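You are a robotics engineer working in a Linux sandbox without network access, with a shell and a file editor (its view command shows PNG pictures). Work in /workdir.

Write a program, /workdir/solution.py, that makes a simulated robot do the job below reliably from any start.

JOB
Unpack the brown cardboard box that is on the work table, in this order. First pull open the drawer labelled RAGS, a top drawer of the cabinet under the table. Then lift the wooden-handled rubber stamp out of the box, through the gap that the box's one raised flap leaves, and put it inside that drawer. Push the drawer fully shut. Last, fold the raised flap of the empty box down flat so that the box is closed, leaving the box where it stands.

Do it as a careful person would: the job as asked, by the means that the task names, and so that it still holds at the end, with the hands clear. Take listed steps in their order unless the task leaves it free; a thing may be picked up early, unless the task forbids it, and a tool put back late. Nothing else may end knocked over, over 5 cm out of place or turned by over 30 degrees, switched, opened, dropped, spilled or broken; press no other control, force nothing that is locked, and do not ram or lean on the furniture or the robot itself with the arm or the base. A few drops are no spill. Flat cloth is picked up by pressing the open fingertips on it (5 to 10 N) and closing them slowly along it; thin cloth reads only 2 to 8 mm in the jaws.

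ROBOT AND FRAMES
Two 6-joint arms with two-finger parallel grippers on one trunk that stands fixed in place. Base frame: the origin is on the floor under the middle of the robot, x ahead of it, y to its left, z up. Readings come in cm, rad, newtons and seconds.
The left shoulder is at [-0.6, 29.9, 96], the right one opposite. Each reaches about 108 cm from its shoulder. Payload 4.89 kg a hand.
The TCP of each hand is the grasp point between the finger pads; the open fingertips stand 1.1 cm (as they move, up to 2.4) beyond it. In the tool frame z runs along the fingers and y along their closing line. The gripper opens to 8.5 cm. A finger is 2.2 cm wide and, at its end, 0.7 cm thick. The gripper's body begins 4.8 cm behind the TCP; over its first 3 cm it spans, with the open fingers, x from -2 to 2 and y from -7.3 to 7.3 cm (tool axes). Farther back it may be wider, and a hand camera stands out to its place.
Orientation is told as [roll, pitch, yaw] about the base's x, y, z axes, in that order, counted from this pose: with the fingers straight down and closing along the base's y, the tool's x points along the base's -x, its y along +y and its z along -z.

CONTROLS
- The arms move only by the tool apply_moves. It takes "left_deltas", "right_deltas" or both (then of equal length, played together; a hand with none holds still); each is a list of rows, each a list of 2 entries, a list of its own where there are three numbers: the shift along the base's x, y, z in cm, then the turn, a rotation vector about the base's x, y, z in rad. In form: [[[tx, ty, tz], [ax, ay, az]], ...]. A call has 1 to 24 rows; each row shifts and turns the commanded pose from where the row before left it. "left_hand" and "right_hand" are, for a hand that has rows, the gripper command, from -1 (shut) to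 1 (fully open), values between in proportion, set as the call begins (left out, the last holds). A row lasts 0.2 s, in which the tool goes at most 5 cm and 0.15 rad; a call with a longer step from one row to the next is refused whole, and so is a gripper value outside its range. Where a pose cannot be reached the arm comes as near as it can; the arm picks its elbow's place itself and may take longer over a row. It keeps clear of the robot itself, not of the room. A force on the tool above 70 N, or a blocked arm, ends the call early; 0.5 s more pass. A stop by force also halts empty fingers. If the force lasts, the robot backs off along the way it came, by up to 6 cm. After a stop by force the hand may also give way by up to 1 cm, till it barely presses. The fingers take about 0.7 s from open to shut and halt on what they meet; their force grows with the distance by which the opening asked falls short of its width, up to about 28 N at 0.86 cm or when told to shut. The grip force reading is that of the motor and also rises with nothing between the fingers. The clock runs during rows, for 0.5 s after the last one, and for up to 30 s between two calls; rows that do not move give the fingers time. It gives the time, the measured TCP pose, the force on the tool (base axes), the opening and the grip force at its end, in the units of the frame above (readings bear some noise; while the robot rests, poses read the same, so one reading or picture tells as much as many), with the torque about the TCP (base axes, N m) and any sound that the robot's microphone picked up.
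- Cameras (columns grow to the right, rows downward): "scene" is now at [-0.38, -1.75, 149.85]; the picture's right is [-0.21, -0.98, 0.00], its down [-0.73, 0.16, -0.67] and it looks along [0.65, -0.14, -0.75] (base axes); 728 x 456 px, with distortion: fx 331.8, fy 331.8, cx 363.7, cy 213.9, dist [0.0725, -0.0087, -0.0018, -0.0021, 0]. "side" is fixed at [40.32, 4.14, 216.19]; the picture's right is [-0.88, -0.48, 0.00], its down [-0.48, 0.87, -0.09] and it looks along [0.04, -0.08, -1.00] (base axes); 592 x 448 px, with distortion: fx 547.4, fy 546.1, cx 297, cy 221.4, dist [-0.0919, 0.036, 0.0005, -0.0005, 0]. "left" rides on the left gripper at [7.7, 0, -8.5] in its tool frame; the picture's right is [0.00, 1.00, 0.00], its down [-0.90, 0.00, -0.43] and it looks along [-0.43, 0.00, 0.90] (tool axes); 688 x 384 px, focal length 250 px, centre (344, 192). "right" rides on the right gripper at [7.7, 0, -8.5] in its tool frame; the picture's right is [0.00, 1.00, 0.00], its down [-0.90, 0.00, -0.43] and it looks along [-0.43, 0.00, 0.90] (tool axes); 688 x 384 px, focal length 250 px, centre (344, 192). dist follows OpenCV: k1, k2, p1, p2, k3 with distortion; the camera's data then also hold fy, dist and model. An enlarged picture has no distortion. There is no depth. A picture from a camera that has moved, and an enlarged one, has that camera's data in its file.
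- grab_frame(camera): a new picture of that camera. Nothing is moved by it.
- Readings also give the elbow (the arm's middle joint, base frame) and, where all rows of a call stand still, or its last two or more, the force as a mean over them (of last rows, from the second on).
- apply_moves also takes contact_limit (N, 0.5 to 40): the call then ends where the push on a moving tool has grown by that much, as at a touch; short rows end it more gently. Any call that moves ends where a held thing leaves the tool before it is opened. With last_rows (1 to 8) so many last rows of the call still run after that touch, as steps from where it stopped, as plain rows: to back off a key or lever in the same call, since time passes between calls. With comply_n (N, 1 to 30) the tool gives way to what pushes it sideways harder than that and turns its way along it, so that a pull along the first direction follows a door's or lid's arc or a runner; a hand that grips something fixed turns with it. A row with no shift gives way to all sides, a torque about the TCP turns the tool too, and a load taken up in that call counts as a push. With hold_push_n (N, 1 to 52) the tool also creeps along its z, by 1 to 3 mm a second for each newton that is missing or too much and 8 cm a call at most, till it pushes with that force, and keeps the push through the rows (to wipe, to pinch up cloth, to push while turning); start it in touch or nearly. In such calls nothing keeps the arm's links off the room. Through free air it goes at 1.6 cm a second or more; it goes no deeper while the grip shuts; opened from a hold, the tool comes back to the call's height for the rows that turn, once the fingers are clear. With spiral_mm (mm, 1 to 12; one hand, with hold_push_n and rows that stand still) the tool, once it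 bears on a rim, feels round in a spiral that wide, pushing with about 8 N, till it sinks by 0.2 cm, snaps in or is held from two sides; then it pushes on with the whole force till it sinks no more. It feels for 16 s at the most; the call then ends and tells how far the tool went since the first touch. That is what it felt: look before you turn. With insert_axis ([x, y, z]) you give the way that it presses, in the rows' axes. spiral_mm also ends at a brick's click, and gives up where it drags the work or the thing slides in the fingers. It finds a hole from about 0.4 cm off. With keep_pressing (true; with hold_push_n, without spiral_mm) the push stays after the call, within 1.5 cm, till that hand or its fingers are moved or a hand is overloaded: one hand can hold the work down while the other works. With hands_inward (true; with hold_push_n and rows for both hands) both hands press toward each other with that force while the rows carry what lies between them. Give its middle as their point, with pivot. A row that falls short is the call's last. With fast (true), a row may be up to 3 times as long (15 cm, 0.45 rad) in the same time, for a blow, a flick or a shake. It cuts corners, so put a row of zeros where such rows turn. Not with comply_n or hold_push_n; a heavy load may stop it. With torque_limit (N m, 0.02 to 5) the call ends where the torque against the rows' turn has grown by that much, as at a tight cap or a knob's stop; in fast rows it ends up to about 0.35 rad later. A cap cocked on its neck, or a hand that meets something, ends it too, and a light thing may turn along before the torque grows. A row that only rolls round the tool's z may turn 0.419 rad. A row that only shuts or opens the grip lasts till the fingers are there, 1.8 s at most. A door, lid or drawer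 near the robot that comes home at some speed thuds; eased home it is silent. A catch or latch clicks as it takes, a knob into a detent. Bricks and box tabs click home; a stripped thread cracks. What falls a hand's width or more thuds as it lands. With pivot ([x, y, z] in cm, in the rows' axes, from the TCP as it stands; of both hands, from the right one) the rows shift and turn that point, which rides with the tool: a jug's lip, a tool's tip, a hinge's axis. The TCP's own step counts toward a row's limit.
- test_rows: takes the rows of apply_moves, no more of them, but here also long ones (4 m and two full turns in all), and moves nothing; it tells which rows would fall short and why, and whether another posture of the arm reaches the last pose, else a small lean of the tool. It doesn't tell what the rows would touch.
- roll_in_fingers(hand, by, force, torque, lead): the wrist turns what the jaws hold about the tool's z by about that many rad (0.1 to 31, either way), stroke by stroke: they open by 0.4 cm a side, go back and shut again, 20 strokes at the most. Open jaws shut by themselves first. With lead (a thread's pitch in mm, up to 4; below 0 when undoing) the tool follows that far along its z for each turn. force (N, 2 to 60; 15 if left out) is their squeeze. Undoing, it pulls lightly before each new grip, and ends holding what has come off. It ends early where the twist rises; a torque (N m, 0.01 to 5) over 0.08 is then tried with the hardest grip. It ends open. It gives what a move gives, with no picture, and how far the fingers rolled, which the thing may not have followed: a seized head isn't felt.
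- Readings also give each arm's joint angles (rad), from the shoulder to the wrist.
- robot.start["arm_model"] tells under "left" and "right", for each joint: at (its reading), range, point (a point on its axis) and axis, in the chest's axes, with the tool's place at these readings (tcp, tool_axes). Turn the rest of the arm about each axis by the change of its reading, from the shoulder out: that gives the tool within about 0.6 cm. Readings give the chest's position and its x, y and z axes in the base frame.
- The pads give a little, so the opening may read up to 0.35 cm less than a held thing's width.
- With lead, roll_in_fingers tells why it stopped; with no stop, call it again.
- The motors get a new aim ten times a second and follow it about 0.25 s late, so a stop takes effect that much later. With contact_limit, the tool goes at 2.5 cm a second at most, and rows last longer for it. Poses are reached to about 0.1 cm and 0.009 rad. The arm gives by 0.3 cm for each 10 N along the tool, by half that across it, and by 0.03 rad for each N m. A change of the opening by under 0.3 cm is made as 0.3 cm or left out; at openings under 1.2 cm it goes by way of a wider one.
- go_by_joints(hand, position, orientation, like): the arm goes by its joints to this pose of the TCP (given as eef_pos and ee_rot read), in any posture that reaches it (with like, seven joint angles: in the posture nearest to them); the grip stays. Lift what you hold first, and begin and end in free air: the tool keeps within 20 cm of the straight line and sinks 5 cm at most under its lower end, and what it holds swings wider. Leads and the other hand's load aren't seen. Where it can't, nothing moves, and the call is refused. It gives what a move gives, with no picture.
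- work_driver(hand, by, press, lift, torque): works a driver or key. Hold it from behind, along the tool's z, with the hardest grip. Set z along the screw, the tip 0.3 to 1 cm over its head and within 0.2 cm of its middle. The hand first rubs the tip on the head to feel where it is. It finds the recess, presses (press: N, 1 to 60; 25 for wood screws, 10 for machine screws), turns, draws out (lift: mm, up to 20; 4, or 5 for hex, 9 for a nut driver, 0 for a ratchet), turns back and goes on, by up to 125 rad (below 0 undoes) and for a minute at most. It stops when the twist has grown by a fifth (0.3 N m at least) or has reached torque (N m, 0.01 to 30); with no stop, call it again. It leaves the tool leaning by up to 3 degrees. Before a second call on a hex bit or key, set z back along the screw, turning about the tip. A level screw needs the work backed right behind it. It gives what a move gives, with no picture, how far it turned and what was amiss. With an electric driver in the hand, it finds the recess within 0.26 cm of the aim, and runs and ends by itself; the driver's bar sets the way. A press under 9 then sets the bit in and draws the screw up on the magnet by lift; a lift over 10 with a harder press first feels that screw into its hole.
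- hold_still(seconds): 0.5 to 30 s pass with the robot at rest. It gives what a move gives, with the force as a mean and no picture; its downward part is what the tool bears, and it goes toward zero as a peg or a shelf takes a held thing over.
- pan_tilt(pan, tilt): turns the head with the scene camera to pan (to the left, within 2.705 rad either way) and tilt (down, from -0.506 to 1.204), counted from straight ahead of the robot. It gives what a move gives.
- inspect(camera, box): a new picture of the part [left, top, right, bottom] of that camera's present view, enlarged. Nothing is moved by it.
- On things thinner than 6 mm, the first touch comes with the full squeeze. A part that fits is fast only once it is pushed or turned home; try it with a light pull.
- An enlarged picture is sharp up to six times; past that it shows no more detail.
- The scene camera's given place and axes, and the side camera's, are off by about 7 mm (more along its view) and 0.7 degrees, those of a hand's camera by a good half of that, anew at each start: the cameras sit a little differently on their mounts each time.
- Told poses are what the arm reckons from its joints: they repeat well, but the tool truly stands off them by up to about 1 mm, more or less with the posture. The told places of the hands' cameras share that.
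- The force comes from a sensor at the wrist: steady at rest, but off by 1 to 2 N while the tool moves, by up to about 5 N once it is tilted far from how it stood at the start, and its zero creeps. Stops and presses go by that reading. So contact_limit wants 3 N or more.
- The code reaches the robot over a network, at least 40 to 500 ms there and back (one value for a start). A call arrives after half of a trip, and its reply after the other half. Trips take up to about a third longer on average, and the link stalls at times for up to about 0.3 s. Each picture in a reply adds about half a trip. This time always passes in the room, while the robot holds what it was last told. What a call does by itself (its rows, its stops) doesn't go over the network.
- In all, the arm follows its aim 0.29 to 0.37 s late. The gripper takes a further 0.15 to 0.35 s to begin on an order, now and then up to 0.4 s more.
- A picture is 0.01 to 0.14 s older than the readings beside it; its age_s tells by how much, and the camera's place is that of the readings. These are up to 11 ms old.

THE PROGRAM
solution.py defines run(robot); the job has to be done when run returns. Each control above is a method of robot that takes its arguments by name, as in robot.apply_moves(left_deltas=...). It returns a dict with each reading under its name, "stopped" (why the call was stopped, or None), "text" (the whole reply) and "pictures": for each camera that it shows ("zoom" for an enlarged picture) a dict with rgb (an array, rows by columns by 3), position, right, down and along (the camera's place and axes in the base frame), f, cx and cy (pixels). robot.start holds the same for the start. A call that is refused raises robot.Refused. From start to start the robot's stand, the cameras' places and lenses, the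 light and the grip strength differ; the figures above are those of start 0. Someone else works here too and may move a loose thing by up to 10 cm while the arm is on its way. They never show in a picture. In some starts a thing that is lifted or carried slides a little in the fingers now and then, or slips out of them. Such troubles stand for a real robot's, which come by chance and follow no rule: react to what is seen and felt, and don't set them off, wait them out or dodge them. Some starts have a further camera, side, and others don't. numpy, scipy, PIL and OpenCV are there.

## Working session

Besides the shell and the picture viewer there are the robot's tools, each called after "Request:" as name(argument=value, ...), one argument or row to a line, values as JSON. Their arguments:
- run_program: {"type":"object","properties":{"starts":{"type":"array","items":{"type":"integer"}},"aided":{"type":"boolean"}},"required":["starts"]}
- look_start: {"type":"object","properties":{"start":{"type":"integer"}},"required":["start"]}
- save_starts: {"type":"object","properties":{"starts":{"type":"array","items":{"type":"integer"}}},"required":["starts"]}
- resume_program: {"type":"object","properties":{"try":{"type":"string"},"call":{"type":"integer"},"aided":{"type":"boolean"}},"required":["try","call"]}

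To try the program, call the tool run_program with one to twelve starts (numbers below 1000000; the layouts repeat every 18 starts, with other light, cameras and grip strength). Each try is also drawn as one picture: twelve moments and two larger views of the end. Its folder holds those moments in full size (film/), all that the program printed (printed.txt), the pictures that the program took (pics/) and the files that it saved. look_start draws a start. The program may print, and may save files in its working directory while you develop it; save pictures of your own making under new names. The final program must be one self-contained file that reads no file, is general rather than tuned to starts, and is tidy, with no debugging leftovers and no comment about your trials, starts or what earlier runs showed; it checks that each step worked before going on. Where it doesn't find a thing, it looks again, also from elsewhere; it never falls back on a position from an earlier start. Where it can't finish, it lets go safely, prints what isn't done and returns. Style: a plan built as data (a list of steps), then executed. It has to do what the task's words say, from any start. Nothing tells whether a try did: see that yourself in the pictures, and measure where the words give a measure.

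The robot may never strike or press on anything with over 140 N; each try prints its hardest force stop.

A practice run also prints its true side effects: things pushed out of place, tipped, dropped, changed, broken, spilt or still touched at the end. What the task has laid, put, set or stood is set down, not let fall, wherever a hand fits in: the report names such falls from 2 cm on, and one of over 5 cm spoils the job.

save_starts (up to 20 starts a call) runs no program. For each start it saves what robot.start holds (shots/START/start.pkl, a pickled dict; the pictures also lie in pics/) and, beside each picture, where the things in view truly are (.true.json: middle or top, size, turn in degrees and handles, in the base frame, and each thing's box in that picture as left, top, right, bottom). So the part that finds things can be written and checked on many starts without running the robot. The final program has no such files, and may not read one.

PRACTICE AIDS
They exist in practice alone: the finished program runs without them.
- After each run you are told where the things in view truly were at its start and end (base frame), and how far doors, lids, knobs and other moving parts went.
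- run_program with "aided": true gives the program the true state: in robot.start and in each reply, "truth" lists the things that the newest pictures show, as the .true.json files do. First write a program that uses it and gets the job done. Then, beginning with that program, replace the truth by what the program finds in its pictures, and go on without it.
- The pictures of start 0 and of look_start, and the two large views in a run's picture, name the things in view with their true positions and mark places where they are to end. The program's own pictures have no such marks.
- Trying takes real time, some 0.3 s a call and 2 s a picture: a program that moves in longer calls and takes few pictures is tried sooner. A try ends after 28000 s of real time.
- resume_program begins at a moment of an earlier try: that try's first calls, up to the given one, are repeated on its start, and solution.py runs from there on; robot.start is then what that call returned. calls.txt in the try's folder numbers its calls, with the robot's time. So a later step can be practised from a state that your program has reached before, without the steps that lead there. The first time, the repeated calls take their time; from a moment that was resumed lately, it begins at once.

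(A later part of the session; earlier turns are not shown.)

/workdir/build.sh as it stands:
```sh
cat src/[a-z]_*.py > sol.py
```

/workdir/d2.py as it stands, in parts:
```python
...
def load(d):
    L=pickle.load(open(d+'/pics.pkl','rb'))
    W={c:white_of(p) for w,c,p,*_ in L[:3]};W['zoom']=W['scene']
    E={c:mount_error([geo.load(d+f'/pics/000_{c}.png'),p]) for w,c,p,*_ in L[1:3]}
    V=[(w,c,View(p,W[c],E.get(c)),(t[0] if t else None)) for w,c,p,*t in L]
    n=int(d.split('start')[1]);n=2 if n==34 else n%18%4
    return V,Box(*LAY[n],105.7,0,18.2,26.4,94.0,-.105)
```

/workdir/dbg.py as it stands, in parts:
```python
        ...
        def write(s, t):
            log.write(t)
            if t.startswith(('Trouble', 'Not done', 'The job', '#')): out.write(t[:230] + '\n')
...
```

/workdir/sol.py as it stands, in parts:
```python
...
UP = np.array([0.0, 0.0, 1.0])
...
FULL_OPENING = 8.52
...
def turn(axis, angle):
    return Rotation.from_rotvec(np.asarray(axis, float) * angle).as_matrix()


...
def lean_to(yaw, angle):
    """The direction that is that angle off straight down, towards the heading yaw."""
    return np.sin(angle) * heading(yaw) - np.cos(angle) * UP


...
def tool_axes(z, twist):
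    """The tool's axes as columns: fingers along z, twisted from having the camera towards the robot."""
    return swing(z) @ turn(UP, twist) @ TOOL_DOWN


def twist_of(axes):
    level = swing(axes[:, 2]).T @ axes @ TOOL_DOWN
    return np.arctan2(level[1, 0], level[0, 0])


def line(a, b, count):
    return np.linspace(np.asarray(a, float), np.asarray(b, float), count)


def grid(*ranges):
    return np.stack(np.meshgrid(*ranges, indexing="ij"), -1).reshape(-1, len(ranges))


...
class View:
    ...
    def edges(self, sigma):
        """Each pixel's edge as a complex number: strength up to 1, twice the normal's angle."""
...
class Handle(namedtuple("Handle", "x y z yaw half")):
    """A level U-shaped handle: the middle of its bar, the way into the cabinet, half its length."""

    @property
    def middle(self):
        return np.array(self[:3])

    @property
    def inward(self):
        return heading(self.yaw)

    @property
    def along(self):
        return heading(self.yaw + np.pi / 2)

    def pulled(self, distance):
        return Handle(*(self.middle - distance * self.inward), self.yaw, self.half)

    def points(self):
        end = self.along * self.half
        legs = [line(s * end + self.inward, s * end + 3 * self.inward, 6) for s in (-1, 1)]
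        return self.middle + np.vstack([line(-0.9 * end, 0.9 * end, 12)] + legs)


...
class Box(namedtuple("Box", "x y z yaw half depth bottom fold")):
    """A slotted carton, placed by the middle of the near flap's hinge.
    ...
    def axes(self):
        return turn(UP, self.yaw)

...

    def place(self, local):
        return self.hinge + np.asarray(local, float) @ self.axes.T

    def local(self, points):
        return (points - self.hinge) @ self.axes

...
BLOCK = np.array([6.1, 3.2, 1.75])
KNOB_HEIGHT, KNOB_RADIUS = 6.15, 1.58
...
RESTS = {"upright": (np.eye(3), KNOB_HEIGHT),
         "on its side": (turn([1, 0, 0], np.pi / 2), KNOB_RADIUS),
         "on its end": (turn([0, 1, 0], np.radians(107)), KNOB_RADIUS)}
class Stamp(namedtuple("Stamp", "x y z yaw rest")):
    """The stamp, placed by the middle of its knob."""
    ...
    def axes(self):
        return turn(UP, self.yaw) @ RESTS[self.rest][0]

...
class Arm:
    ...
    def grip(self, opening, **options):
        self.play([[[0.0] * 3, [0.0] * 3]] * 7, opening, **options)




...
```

Request:
resume_program(
  try="013_start0",
  call=47,
  aided=true,
)

```text
start 0: the program ran to its end; ended at 359 s after 151 calls; force stops 0; side effects: none; picture: runs/016_start0/film.png
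truly, at the start (base frame, cm): rag drawer middle [69.4, -4.5, 80.0], slid to 0.0 (shut 0.0, open 40.0); rubber stamp middle [69.0, -6.0, 98.5], turned 0.0 degrees; cardboard box front flap middle [61.1, -6.0, 112.2], turned to 6.0 degrees (shut -90.0, open 60.0); cardboard box right flap middle [75.0, -17.6, 105.2], turned to -90.0 degrees (shut -90.0, open 60.0); cardboard box left flap middle [75.0, 5.6, 105.2], turned to -90.0 degrees (shut -90.0, open 60.0)
truly, at the end (base frame, cm): rag drawer middle [47.5, -4.5, 80.0], slid to 21.83 (shut 0.0, open 40.0); rubber stamp middle [43.8, -4.5, 79.6], turned 7.0 degrees; rag drawer top [57.2, -4.5, 75.7], turned 0.0 degrees; cardboard box front flap middle [55.9, -6.4, 109.0], turned to 60.0 degrees (shut -90.0, open 60.0); cardboard box back flap middle [81.4, -5.9, 105.7], turned to -90.0 degrees (shut -90.0, open 60.0); cardboard box right flap middle [75.0, -17.7, 105.2], turned to -90.0 degrees (shut -90.0, open 60.0); cardboard box left flap middle [74.6, 5.5, 105.2], turned to -90.0 degrees (shut -90.0, open 60.0); cardboard box middle [74.8, -6.1, 99.6], turned -89.0 degrees; steel tongs middle [96.4, 17.6, 95.2], turned 2.0 degrees; shop rag middle [51.4, 3.0, 75.8], its own corners [[47.3, -9.9, 75.8], [47.6, -9.8, 76.0], [44.0, 13.9, 76.0], [43.8, 13.9, 75.8]], 52% lying open; valve seat ring middle [85.5, 26.6, 94.9], turned 0.0 degrees; nail brush middle [43.2, -17.0, 77.4], turned 0.0 degrees; valve seat ring middle [91.4, 26.7, 94.9], turned 20.0 degrees; measuring jug middle [110.5, -5.0, 101.2], turned 90.0 degrees
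truly, parts that move: rag drawer slides from 0 (shut) to 400 (open) mm: 0 at the start, 0 to 218.3 on the way, 218.3 at the end; cardboard box front flap turns from -90 (shut) to 60 (open) degrees: 6 at the start, 6 to 60 on the way, 60 at the end; cardboard box right flap turns from -90 (shut) to 60 (open) degrees: -90 at the start, -90 to -90 on the way, -90 at the end; cardboard box left flap turns from -90 (shut) to 60 (open) degrees: -90 at the start, -90 to -90 on the way, -90 at the end; cardboard box back flap turns from -90 (shut) to 60 (open) degrees: -90 at the start, -90 to -89.9 on the way, -90 at the end; card drawer slides from 0 (shut) to 400 (open) mm: 0 at the start, 0 to 0 on the way, 0 at the end
```

```bash
cd /workdir && cat runs/016_start0/log.txt | sed 's/  */ /g' | cut -c1-230
```

```text
{'name': 'cardboard box front flap', 'centre': [61.1, -6.0, 112.2], 'handles': [[60.5, -6.0, 118.2]], 'moves': 'turns', 'axis': [0.0, -1.0, 0.0], 'pivot': [61.8, -6.0, 105.7], 'now': 6.0, 'shut_open': [-90.0, 60.0]}
CONFIG 4.7 4.64 5 127 hit False [ 6.63 0.08 -4.94] box moved [0. 0. 0. 0.]
 [1. 0. 0.] model slack 0.80 true slack 1.12 box moved [0.4 0.1 0. 0. ] [-0.4, 0.5, 0.7]
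 [-1. 0. 0.] model slack 0.45 true slack 0.99 box moved [-0.2 0. 0. -0.01] [1.7, -0.4, 0.3]
 [0. 1. 0.] model slack 0.25 true slack 0.49 box moved [0. 0.5 0. 0. ] [0.0, -1.1, 0.5]
 [-0. -1. 0.] model slack 0.25 true slack 0.41 box moved [-0.1 -0.7 0. 0.01] [0.6, 0.9, 0.2]
CONFIG 3.9 3.84 3.5 90 hit False [ 6.67 0. -3.38] box moved [0. 0. 0. 0.]
 [1. 0. 0.] model slack 0.90 true slack 1.31 box moved [0.4 0. 0. 0. ] [-1.2, 0.0, 1.3]
 [-1. 0. 0.] model slack 0.60 true slack 1.08 box moved [-0.3 0. 0. 0. ] [1.5, 0.3, 0.6]
 [0. 1. 0.] model slack 3.75 true slack 3.47 box moved [ 0. 1.1 0. -0.01] [0.5, -1.6, 0.2]
 [-0. -1. 0.] model slack 3.70 true slack 3.58 box moved [-0.1 -1. 0. 0.02] [0.6, 0.7, -0.3]
CONFIG 3.9 3.84 3.5 125 hit False [ 6.62 0.04 -3.31] box moved [0. 0. 0. 0.]
 [1. 0. 0.] model slack 1.25 true slack 1.57 box moved [ 0.3 0.1 0. -0.01] [-1.0, 0.1, 0.4]
 [-1. 0. 0.] model slack 0.95 true slack 1.39 box moved [-0.3 0. 0. 0. ] [1.7, -0.2, 0.3]
 [0. 1. 0.] model slack 0.80 true slack 0.96 box moved [0. 0.6 0. 0. ] [0.0, -1.5, 0.1]
 [ 0. -1. 0.] model slack 0.80 true slack 1.02 box moved [-0.1 -0.7 0. 0.01] [0.5, 1.5, 0.5]
CONFIG 0 0.0 5.5 90 hit False [ 6.65 0. -5.6 ] box moved [0. 0. 0. 0.]
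 [1. 0. 0.] model slack 0.60 true slack 1.01 box moved [0.3 0. 0. 0. ] [-1.2, 0.2, 1.3]
 [-1. -0. 0.] model slack 0.40 true slack 0.88 box moved [-0.3 0. 0. 0. ] [1.6, 0.3, 0.2]
 [-0. 1. 0.] model slack 2.90 true slack 3.33 box moved [-0.1 0.3 0. 0. ] [0.1, -1.2, 0.4]
 [ 0. -1. 0.] model slack 2.90 true slack 3.21 box moved [ 0. -0.6 0. 0.01] [-0.4, 1.4, -0.6]
CONFIG 3.9 3.88 7.5 123 hit False [ 6.58 0.04 -7.63] box moved [0. 0. 0. 0.]
 [1. 0. 0.] model slack 0.20 true slack 0.53 box moved [ 0.4 0.1 0. -0.01] [-0.7, 0.7, 0.1]
 [-1. -0. 0.] model slack 0.00 true slack 0.36 box moved [-0.4 0. 0. -0.01] [1.6, 0.0, -0.1]
 [0. 1. 0.] model slack 0.15 true slack 0.39 box moved [-0.1 0.5 0. 0. ] [0.1, -0.8, -0.5]
 [ 0. -1. 0.] model slack 0.20 true slack 0.41 box moved [ 0. -0.7 0. 0.02] [0.3, 1.8, 0.0]
CONFIG 3.0 2.99 6.3 120 hit False [ 6.65 -0.01 -6.35] box moved [0. 0. 0. 0.]
 [1. 0. 0.] model slack 0.35 true slack 0.66 box moved [ 0.4 0.1 0. -0.01] [-1.4, 0.5, 0.2]
 [-1. -0. 0.] model slack 0.15 true slack 0.53 box moved [-0.4 0. 0. 0. ] [2.0, 0.3, 0.7]
 [-0. 1. 0.] model slack 0.75 true slack 0.81 box moved [0. 0.7 0. 0. ] [0.4, -1.1, 0.0]
 [ 0. -1. 0.] model slack 0.75 true slack 0.93 box moved [ 0. -0.7 0. 0.01] [-0.1, 1.9, 0.2]
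```

```bash
cd /workdir && cat > ik.py <<'E'
import pickle,glob,numpy as np
from sol import *
from scipy.optimize import least_squares
S=pickle.load(open(sorted(glob.glob('shots/*/start.pkl'))[0],'rb'))
def fk(h,q):
    m=S['arm_model'][h];J=m['joints'] if 'joints' in m else m
    R=np.eye(3);t=np.zeros(3)
    for j,a in zip(J,q):
        Rj=turn(j['axis'],a-j['at']);p=np.array(j['point']);t=t+R@(p-Rj@p);R=R@Rj
    return R@np.array(m['tcp'])+t+S['chest position'],R@np.array(m['tool_axes']).T
def ik(h,p,A,q0):
    def r(x):
        P,R=fk(h,np.r_[x[:2],0,x[2:]]);return np.r_[P-p,20*Rotation.from_matrix(R@A.T).as_rotvec()]
    s=least_squares(r,np.delete(q0,2));return np.linalg.norm(s.fun),s.x
if __name__=='__main__':
    m=S['arm_model']['right'];print(m.keys());print(fk('right',[0.356,0.459,0.0,1.344,1.799,1.566,-1.861]))
    sh=np.array([-.6,-29.9,96])
    for y in(-8,0):
      for hd,le in((0,0),(0,30),(180,20),(180,35),(90,30),(-90,30),(135,30),(-135,30)):
        z=lean_to(np.radians(hd),np.radians(le));A=tool_axes(z,2.1);q=np.array([0.356,0.459,1.344,1.799,1.566,-1.861])
        for x in np.arange(55,100,1.):
            e,q2=ik('right',[x,y,99],A,np.insert(q,2,0))
            if e>.1 or q2[2]<.2:break
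            q=q2
        print(y,hd,le,'max x',x-1,'R %.1f'%np.linalg.norm([x-1,y,99]-24.2*z-sh),np.round(q,2))
E
python3 ik.py
```

```text
dict_keys(['at', 'range', 'point', 'axis', 'slides', 'tcp', 'tool_axes'])Traceback (most recent call last):
  File "/workdir/ik.py", line 16, in <module>
    m=S['arm_model']['right'];print(m.keys());print(fk('right',[0.356,0.459,0.0,1.344,1.799,1.566,-1.861]))
                                                    ~~^^^^^^^^^^^^^^^^^^^^^^^^^^^^^^^^^^^^^^^^^^^^^^^^^^^^
  File "/workdir/ik.py", line 9, in fk
    Rj=turn(j['axis'],a-j['at']);p=np.array(j['point']);t=t+R@(p-Rj@p);R=R@Rj
            ~^^^^^^^^
TypeError: string indices must be integers, not 'str'
```

```bash
cd /workdir && python3 - <<'E'
s=open('ik.py').read()
s=s.replace("J=m['joints'] if 'joints' in m else m","J=[dict(at=a,point=p,axis=x) for a,p,x in zip(m['at'],m['point'],m['axis'])]").replace("print(m.keys());","")
open('ik.py','w').write(s)
E
python3 ik.py
```

```text
(array([ 63.98335659,  -6.00760684, 100.83563176]), array([[ 0.60217684, -0.79834435, -0.00543609],
       [-0.79834261, -0.60219608,  0.00302233],
       [-0.00568649,  0.00251981, -0.99998068]]))
-8 0 0 max x 86.0 R 93.4 [ 0.25  1.07  0.33  1.4   1.57 -1.85]
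-8 0 30 max x 98.0 R 92.4 [ 0.24  1.15  0.37  2.04  1.69 -1.89]
-8 180 20 max x 77.0 R 92.3 [ 0.25  1.09  0.23  0.99  1.49 -1.87]
-8 180 35 max x 70.0 R 90.2 [ 0.25  1.07  0.3   0.77  1.43 -1.89]
-8 90 30 max x 92.0 R 96.1 [ 0.1   1.17  0.23  1.45  1.05 -1.99]
-8 -90 30 max x 80.0 R 90.7 [ 0.4   1.09  0.31  1.18  2.05 -1.64]
-8 135 30 max x 80.0 R 93.3 [ 0.14  1.07  0.33  1.06  1.16 -2.03]
-8 -135 30 max x 72.0 R 89.9 [ 0.36  1.1   0.23  0.85  1.78 -1.69]
0 0 0 max x 82.0 R 92.0 [ 0.35  1.06  0.34  1.4   1.57 -1.75]
0 0 30 max x 96.0 R 92.8 [ 0.34  1.2   0.27  1.97  1.74 -1.8 ]
0 180 20 max x 73.0 R 90.9 [ 0.35  1.08  0.26  1.01  1.45 -1.77]
0 180 35 max x 66.0 R 88.8 [ 0.36  1.06  0.32  0.8   1.37 -1.8 ]
0 90 30 max x 89.0 R 94.4 [ 0.19  1.12  0.34  1.57  1.06 -1.88]
0 -90 30 max x 74.0 R 88.9 [ 0.52  1.09  0.3   1.11  2.02 -1.52]
0 135 30 max x 78.0 R 92.9 [ 0.24  1.12  0.23  1.06  1.13 -1.93]
0 -135 30 max x 66.0 R 87.8 [ 0.48  1.05  0.32  0.87  1.72 -1.58]
```

```bash
cd /workdir && cat > src/e_grasp.py <<'E'
# ---------------------------------------------------------------- where the hand fits

# Half the hand's width along its closing line: a row for each opening, a column for each
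# distance behind the grasp point. Farther back stand its body and its camera.
OPENINGS = [0.0, 3.2, 4.7, FULL_OPENING]
DEPTHS = [1.0, 3.0, 4.0, 5.0, 6.0, 7.0, 8.5]
HALF_WIDTHS = np.array([[1.6, 3.5, 4.3, 5.1, 5.9, 6.0, 6.0],
                        [3.1, 4.9, 5.3, 5.6, 6.1, 6.5, 6.5],
                        [3.8, 5.5, 5.7, 6.0, 6.2, 6.5, 6.6],
                        [5.8, 7.0, 7.3, 7.3, 7.3, 7.3, 7.3]])
BODY_CORNERS = [(9.3, 1.4), (3.0, 3.0), (-3.0, 3.0), (-5.5, 1.8)]
SHOULDER = np.array([-0.6, 29.9, 96.0])
WRIST_BEHIND, WRIST_RADIUS, WRIST_REACH = 24.2, 4.5, 88.5

# Twists of the hand: closing towards the robot, and closing along the gap's diagonal.
SQUARE, DIAGONAL = np.pi / 2, np.radians(124)
STAND_OFF = 3.5

Grip = namedtuple("Grip", "place axes opening width room")


def tip_reach(opening):
    """How far the fingertips stand beyond the grasp point."""
    return np.interp(opening, OPENINGS, [2.4, 2.35, 2.15, 1.1])


def hand_points(places, turns, opening):
    """For each pose of the tool, points along the hand's outer edges."""
    widths = [np.interp(opening, OPENINGS, column) for column in HALF_WIDTHS.T]
    depths = np.arange(-tip_reach(opening), DEPTHS[-1], 0.45)
    outer = np.interp(depths, [depths[0], *DEPTHS], [opening / 2 + 0.7, *widths])
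    parts = [np.column_stack([np.full_like(depths, x), outer, -depths]) for x in (-1.2, 1.2)]
    parts += [line([x, 1.5 + opening / 4, -3.5], [x, 2.5, -8.3], 10) for x in (-1.85, 1.85)]
    parts += [line([x, y, -8.3], [x, y, -19], 16) for x, y in BODY_CORNERS]
    half = np.vstack(parts)
    return places[:, None] + np.vstack([half, half * [1, -1, 1]]) @ np.swapaxes(turns, 1, 2)


def room_in_box(box, side, places, turns, opening):
    """For each pose of the tool in or on the box, the least room that the box and the arm's reach leave."""
    x, y, z = np.moveaxis(box.local(hand_points(places, turns, opening)), -1, 0)
    in_gap = np.minimum(box.flap - x, box.gap_half - np.abs(y))
    off_lid = np.maximum(z - np.where(x > box.flap - 0.3, 0.25, -0.25), -1.2 - z)
    lid = np.where(off_lid > 0, np.maximum(off_lid, in_gap), in_gap)
    flap_top = box.flap * np.cos(box.fold)
    front = np.where(z < 0, x, x * np.cos(box.fold) - z * np.sin(box.fold)) - 0.2
    front = np.maximum(front, z - flap_top - 0.25)
    wrists = places - WRIST_BEHIND * turns[:, :, 2]
    return np.min([lid.min(1), front.min(1), z.min(1) + box.height - 0.5,
                   wrists[:, 2] - WRIST_RADIUS - box.z - flap_top,
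                   WRIST_REACH - np.linalg.norm(wrists - SHOULDER * [1, side, 1], axis=1)], axis=0)


def room_in_drawer(shut, drawn, places, turns, opening):
    """For each pose of the tool in the drawer, the least room to the drawer's front and the table's edge."""
    points = hand_points(places, turns, opening) - shut.middle
    depth, z = points @ shut.inward, points[..., 2]
    return np.minimum(np.maximum(depth + drawn - 6, z - 9), 3.4 - depth).min(1)


def tool_turns(yaw, side, twists):
    """Many ways to lean and twist the hand, and how awkward each is."""
    leans = [(0.0, 0.0), *product(np.radians(np.arange(0, 360, 20)), np.radians([7, 14, 21, 28, 35]))]
    turns = [tool_axes(lean_to(*lean), yaw - side * twist) for lean, twist in product(leans, twists)]
    costs = [2 * lean[1] + 0.6 * abs(twist - DIAGONAL) for lean, twist in product(leans, twists)]
    return np.array(turns), np.array(costs)


def merit(room, costs):
    return 4 * np.minimum(room, 0.3) - costs


def holds(stamp, turns):
    """The ways to hold the stamp, the firmest first: the tool's places, the turns that suit, opening, width."""
    fingers, closing = turns[:, :, 2], turns[:, :, 1]
    along = np.abs(closing @ stamp.axes[:, 2])
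    if stamp.rest == "upright":
        return [(stamp.knob - back * fingers, along < 0.55, opening, 2 * KNOB_RADIUS)
                for back, opening in ((0.2, 4.7), (0.9, 4.2), (1.5, 3.9))]
    ways = [(stamp.knob - back * fingers, along < 0.65, 4.0, 2 * KNOB_RADIUS) for back in (1.2, 1.7)]
    return ways + [(top - (tip_reach(3) - 0.8) * fingers, along > 0.94, 3.0, BLOCK[2]) for top in stamp.block_tops]


def best_grip(stamp, yaw, side, room_at):
    """The grip that best joins a firm hold, an easy pose and room for the hand."""
    turns, costs = tool_turns(yaw, side, DIAGONAL + np.radians(np.arange(-72, 41, 8)))
    options = []
    for rank, (places, suits, opening, width) in enumerate(holds(stamp, turns)):
        room = np.min([room_at(places - back * turns[:, :, 2], turns, opening) for back in (0, STAND_OFF)], axis=0)
        room[~suits] = -10
        merits = merit(room, costs + 0.4 * rank)
        best = merits.argmax()
        options.append((merits[best], Grip(places[best], turns[best], opening, width, room[best])))
    return max(options, key=lambda option: option[0])[1]


def best_drag(stamp, box, side):
    """The first and last pose of the shut fingertips that draw a lying stamp's knob towards the gap's middle."""
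    turns, costs = tool_turns(box.yaw, side, [SQUARE + 0.15])
    lowest = -np.einsum("nik,nk->ni", turns[:, :, :2], [1.0, 0.6] * np.tanh(turns[:, 2, :2] / 0.1))
    wanted = (box.gap_middle - stamp.knob) * [1, 1, 0]

    def pose(places):
        room = room_in_box(box, side, places, turns, 0)
        best = merit(room, costs).argmax()
        return best if room[best] > 0.1 else None

    options = []
    for top in (*stamp.block_tops, stamp.knob + KNOB_RADIUS * UP):
        places = top - lowest - tip_reach(0) * turns[:, :, 2]
        first = pose(places)
        if first is None:
            continue
        for shares in grid(np.linspace(0, 1, 5), np.linspace(0, 1, 5), [0.0]):
            ends = top - lowest[first] + shares * wanted - tip_reach(0) * turns[:, :, 2]
            last = pose(ends)
            if last is not None and np.linalg.norm(shares * wanted) > 0.5:
                options.append((np.linalg.norm((1 - shares) * wanted) + costs[first] + 0.3 * costs[last],
                                [(places[first], turns[first]), (ends[last], turns[last])]))
    return min(options, key=lambda option: option[0])[1] if options else None


def gap_shift(stamp, grip, axes, box):
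    """How far off the gap's middle the tool has to rise, turned to axes, for the held stamp to pass."""
    corners = stamp.place(grid(*np.outer(BLOCK[:2], [-0.5, 0.5]), [0, BLOCK[2]]))
    spread = ((corners - grip.place) @ grip.axes @ axes.T @ box.axes)[:, :2]
    room = np.array([box.flap / 2, box.gap_half]) - 0.7
    return box.axes[:, :2] @ np.clip(0, -room - spread.min(0), room - spread.max(0))


E
python3 - <<'E'
p='/workdir/src/d_stamp.py';s=open(p).read()
s=s.replace('''    def place(self, local):''','''    @property
    def block_tops(self):
        """Places on the upper face of the block, when the stamp is lying."""
        if self.rest == "on its end":
            return self.place([[-BLOCK[0] / 2, 0, BLOCK[2] / 2]])
        return self.place([[aside, BLOCK[1] / 2, BLOCK[2] / 2] for aside in (0, -2, 2)])

    def place(self, local):''')
open(p,'w').write(s)
E
sh build.sh; cat > t_g.py <<'E'
from sol import *;import sol,time
from functools import partial
np.set_printoptions(precision=1,suppress=True,linewidth=200)
for X,fold in((56.8,-.1),(56.8,-.95),(66.8,-.95)):
    box=Box(X,-6,105.7,0,18.2,26.4,94.1,fold);print(X,fold);t0=time.time()
    G=[[best_grip(Stamp(X+6.6+x,y-6,100.6,0,'upright'),0,-1,partial(room_in_box,box,-1)) for y in range(-6,7,2)] for x in (-4.5,-3,-1.5,.6,2,4,6)]
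    print((time.time()-t0)/49)
    for row in G: print('  '.join('%4.1f/%d/%2.0f/%3.0f'%(g.room,[4.7,4.2,3.9].index(g.opening),np.degrees(np.arccos(-g.axes[2,2])),np.degrees(twist_of(g.axes))) for g in row))
box=Box(61.8,-6,105.7,0,18.2,26.4,94.1,-.95)
for yaw in (0,np.pi,np.pi/2,-np.pi/2):
    print('lying yaw',yaw,Stamp(0,0,0,yaw,'on its side').axes[:,2])
    print(np.array([[best_grip(Stamp(68.4+x,y-6,96.2,yaw,'on its side'),0,-1,partial(room_in_box,box,-1)).room for y in range(-3,4,1)] for x in (-6,-4,-2,-1,0,1,2,4,6)]).T)
turns,costs=tool_turns(0,-1,[SQUARE+.15])
lowest = -np.einsum("nik,nk->ni", turns[:, :, :2], [1.0, 0.6] * np.tanh(turns[:, 2, :2] / 0.1))
print(np.array([[room_in_box(box,-1,np.array([68.4+x,y-6,97.8])-lowest-2.4*turns[:,:,2],turns,0).max() for y in range(-7,8,1)] for x in range(-6,7,1)]))
E
python3 t_g.py
```

```text
56.8 -0.1
0.13739861760820662
-1.3/2/28/ 92  -0.8/2/28/ 92  -0.6/2/21/148  -0.5/2/21/164  -0.7/2/21/164  -0.8/2/28/ 92  -1.4/2/28/ 84
-0.9/1/28/ 92  -0.0/2/28/100   0.2/2/21/132   0.5/2/21/124   0.3/2/21/ 92  -0.0/2/28/100  -1.4/0/28/ 92
-0.8/1/28/ 92   0.2/1/21/ 84   0.4/1/14/116   0.4/0/14/124   0.3/1/14/108   0.2/1/21/ 92  -0.9/2/21/ 92
-0.4/2/28/ 92   0.4/2/14/ 92   0.3/1/ 7/108   0.3/0/ 0/124   0.4/0/14/116   0.4/2/14/ 92  -0.9/2/21/ 92
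-0.5/2/28/ 92   0.2/2/21/ 92   0.3/2/14/116   0.2/0/14/124   0.4/1/21/124   0.2/2/21/ 92  -0.9/2/21/ 92
-1.4/0/28/ 92  -0.4/2/21/ 92  -0.3/2/21/ 92  -0.2/2/21/124  -0.0/2/21/140  -0.4/2/28/108  -1.3/1/28/ 92
-1.8/2/35/ 92  -1.5/2/28/ 92  -0.8/2/21/164  -0.5/2/21/164  -0.7/2/21/164  -1.3/2/28/164  -1.7/2/35/ 92
56.8 -0.95
0.17006343238207758
-1.0/2/35/ 92  -0.8/2/28/ 92  -0.6/2/21/148  -0.4/2/ 7/164  -0.6/2/14/164  -0.8/2/28/ 92  -1.3/1/35/ 92
-0.4/2/35/ 92   0.2/2/28/100   0.2/2/21/124   0.5/2/21/124   0.3/2/21/108   0.3/2/28/ 92  -1.4/0/28/ 92
-0.2/2/35/ 92   0.3/1/21/ 84   0.3/0/21/124   0.4/0/14/124   0.4/1/21/124   0.2/1/21/ 84  -0.9/2/21/ 92
 0.0/2/35/ 92   0.3/0/21/ 92   0.3/0/ 7/100   0.3/0/ 0/124   0.3/0/ 7/108   0.3/1/21/100  -0.9/2/21/ 92
-0.5/0/35/ 92   0.1/0/21/ 92   0.2/0/21/116   0.3/0/14/124   0.3/1/21/124   0.2/1/21/ 92  -0.9/2/21/ 92
-1.1/0/35/ 92   0.1/2/35/108   0.2/2/28/ 92   0.4/2/28/124   0.4/2/28/124   0.1/2/35/108  -1.2/0/35/ 84
-1.9/1/35/ 92  -1.2/2/35/100  -0.8/2/21/164  -0.5/2/21/164  -0.6/2/35/148  -1.1/2/35/ 84  -1.7/1/35/ 92
66.8 -0.95
0.1703470093863351
-1.3/2/28/ 92  -0.9/2/21/ 92  -0.6/2/21/148  -0.4/2/ 7/164  -0.6/2/14/164  -1.0/2/21/100  -1.3/1/35/ 92
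-1.0/0/35/ 84  -0.4/2/14/ 92   0.0/2/21/132   0.2/2/28/ 92   0.3/2/21/ 52  -0.1/2/21/100  -1.4/0/28/ 92
-0.2/2/35/ 92   0.2/2/14/ 92   0.4/1/14/ 92   0.4/0/14/124   0.4/1/21/124   0.2/1/21/ 84  -0.9/2/21/ 92
 0.0/2/35/ 92   0.3/0/21/ 92   0.3/0/ 7/100   0.3/0/ 0/124   0.3/0/ 7/108   0.3/1/21/100  -0.9/2/21/ 92
-0.5/0/35/ 92   0.1/0/21/ 92   0.2/0/21/116   0.3/0/14/124   0.3/1/21/124   0.2/1/21/ 92  -0.9/2/21/ 92
-1.1/0/35/ 92   0.1/2/35/108   0.2/2/28/ 92   0.4/2/28/124   0.4/2/28/124   0.1/2/35/108  -1.2/0/35/ 84
-1.9/1/35/ 92  -1.2/2/35/100  -0.8/2/21/164  -0.5/2/21/164  -0.6/2/35/148  -1.1/2/35/ 84  -1.7/1/35/ 92
lying yaw 0 [ 0. -1.  0.]
[[-1.6 -0.5 -0.1 -0.1 -0.2 -0.1 -0.2 -0.6 -0.5]
 [-2.2 -0.7 -0.1 -0.2  0.  -0.1 -0.2 -0.3 -0.9]
 [-2.2 -0.7 -0.   0.1 -0.   0.2 -0.3 -0.3 -0.5]
 [-2.3 -0.5  0.1  0.1  0.2  0.2  0.1 -0.6 -0.6]
 [-2.6 -0.5  0.1  0.1 -0.   0.1  0.1 -0.3 -0.5]
 [-2.4 -0.7 -0.3 -0.1 -0.2 -0.1 -0.2 -0.4 -0.5]
 [-2.5 -1.  -1.  -0.1 -0.2 -0.3 -0.3 -1.4 -1.2]]
lying yaw 3.141592653589793 [0. 1. 0.]
[[-2.3 -0.5 -0.1 -0.1 -0.2 -0.1 -0.2 -0.6 -0.5]
 [-2.2 -0.7 -0.1 -0.2  0.  -0.1 -0.2 -0.3 -0.9]
 [-2.2 -0.7 -0.   0.1 -0.   0.2 -0.3 -0.3 -0.5]
 [-2.3 -0.5  0.1  0.1  0.2  0.2  0.1 -0.6 -0.6]
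 [-2.6 -0.5  0.1  0.1 -0.   0.1  0.1 -0.3 -0.5]
 [-2.4 -0.7 -0.3 -0.1 -0.2 -0.1 -0.2 -0.4 -0.5]
 [-2.  -1.  -1.  -0.1 -0.2 -0.3 -0.3 -1.4 -1.2]]
lying yaw 1.5707963267948966 [ 1. -0.  0.]
[[-1.6 -0.9 -1.3 -1.5 -1.2 -1.   0.   0.   0.1]
 [-1.8 -1.1 -0.7 -0.7 -0.7 -0.7  0.  -0.   0.1]
 [-1.5 -0.9 -0.8 -0.8 -0.8 -0.8  0.  -0.   0.1]
 [-1.6 -1.2 -0.8 -0.8 -0.8 -0.8  0.  -0.   0.1]
 [-1.7 -1.3 -1.2 -0.8 -0.8 -0.9  0.  -0.   0.1]
 [-1.6 -1.3 -1.3 -1.3 -1.1 -1.2  0.   0.   0.1]
 [-1.6 -1.5 -1.5 -1.5 -1.5 -1.   0.   0.   0.1]]
lying yaw -1.5707963267948966 [-1. -0.  0.]
[[ 0.   0.2  0.2 -0.7 -1.2 -1.2 -1.2 -1.  -1.2]
 [ 0.1  0.2  0.2 -0.7 -0.7 -0.7 -0.7 -0.7 -0.7]
 [ 0.1  0.2  0.2 -0.8 -0.8 -0.8 -0.8 -0.9 -0.9]
 [ 0.1  0.2  0.2 -0.8 -0.8 -0.8 -0.8 -0.8 -0.5]
 [ 0.1  0.2  0.1 -0.8 -0.8 -0.9 -0.9 -0.9 -0.5]
 [ 0.   0.2  0.1 -0.7 -1.1 -1.2 -1.2 -0.7 -0.5]
 [ 0.   0.2  0.  -0.8 -1.5 -1.5 -1.5 -0.9 -0.7]]
[[-2.6 -1.6 -1.1 -0.7 -0.7 -0.7 -0.8 -1.  -1.  -1.  -0.9 -1.2 -1.3 -1.4 -2.1]
 [-1.7 -1.6 -0.6 -0.1  0.3  0.2 -0.1 -0.1 -0.1 -0.1 -0.7 -0.8 -1.3 -1.4 -2.1]
 [-1.6 -0.7 -0.6  0.3  0.4  0.7  0.7  0.7  0.5  0.3 -0.2 -0.8 -1.3 -1.4 -2.1]
 [-1.6 -0.6  0.  -0.1  0.4  0.6  0.6  0.6  0.6  0.6 -0.  -0.8 -1.3 -1.4 -1.8]
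 [-1.2 -0.6 -0.   0.4  0.3  0.7  0.7  0.7  0.7  0.6  0.1 -0.6 -1.3 -1.4 -1.7]
 [-1.2 -0.2 -0.   0.   0.3  0.5  0.6  0.6  0.6  0.6  0.4 -0.4 -1.3 -1.6 -1.7]
 [-0.9 -0.2 -0.   0.2  0.4  0.6  0.6  0.6  0.6  0.6  0.5 -0.4 -1.3 -1.6 -1.7]
 [-0.9  0.1  0.2  0.2  0.4  0.7  0.7  0.7  0.7  0.7  0.2 -0.4 -1.3 -1.6 -1.7]
 [-0.9 -0.2  0.   0.2  0.2  0.6  0.6  0.6  0.6  0.6  0.2 -0.5 -1.2 -1.6 -2. ]
 [-1.2 -0.2 -0.   0.2  0.5  0.5  0.5  0.5  0.5  0.5  0.3 -0.5 -1.2 -1.6 -2. ]
 [-1.2 -1.  -0.1  0.5  0.2  0.8  0.5  0.5  0.5  0.5  0.4 -0.5 -1.2 -1.6 -2. ]
 [-2.  -1.1 -0.2 -0.2  0.5  0.5  0.1  0.4  0.1  0.1  0.1 -0.6 -1.2 -1.6 -2. ]
 [-2.1 -1.2 -1.2 -0.3 -0.1  0.1  0.1  0.1  0.   0.   0.  -0.9 -1.5 -1.6 -2.5]]
```

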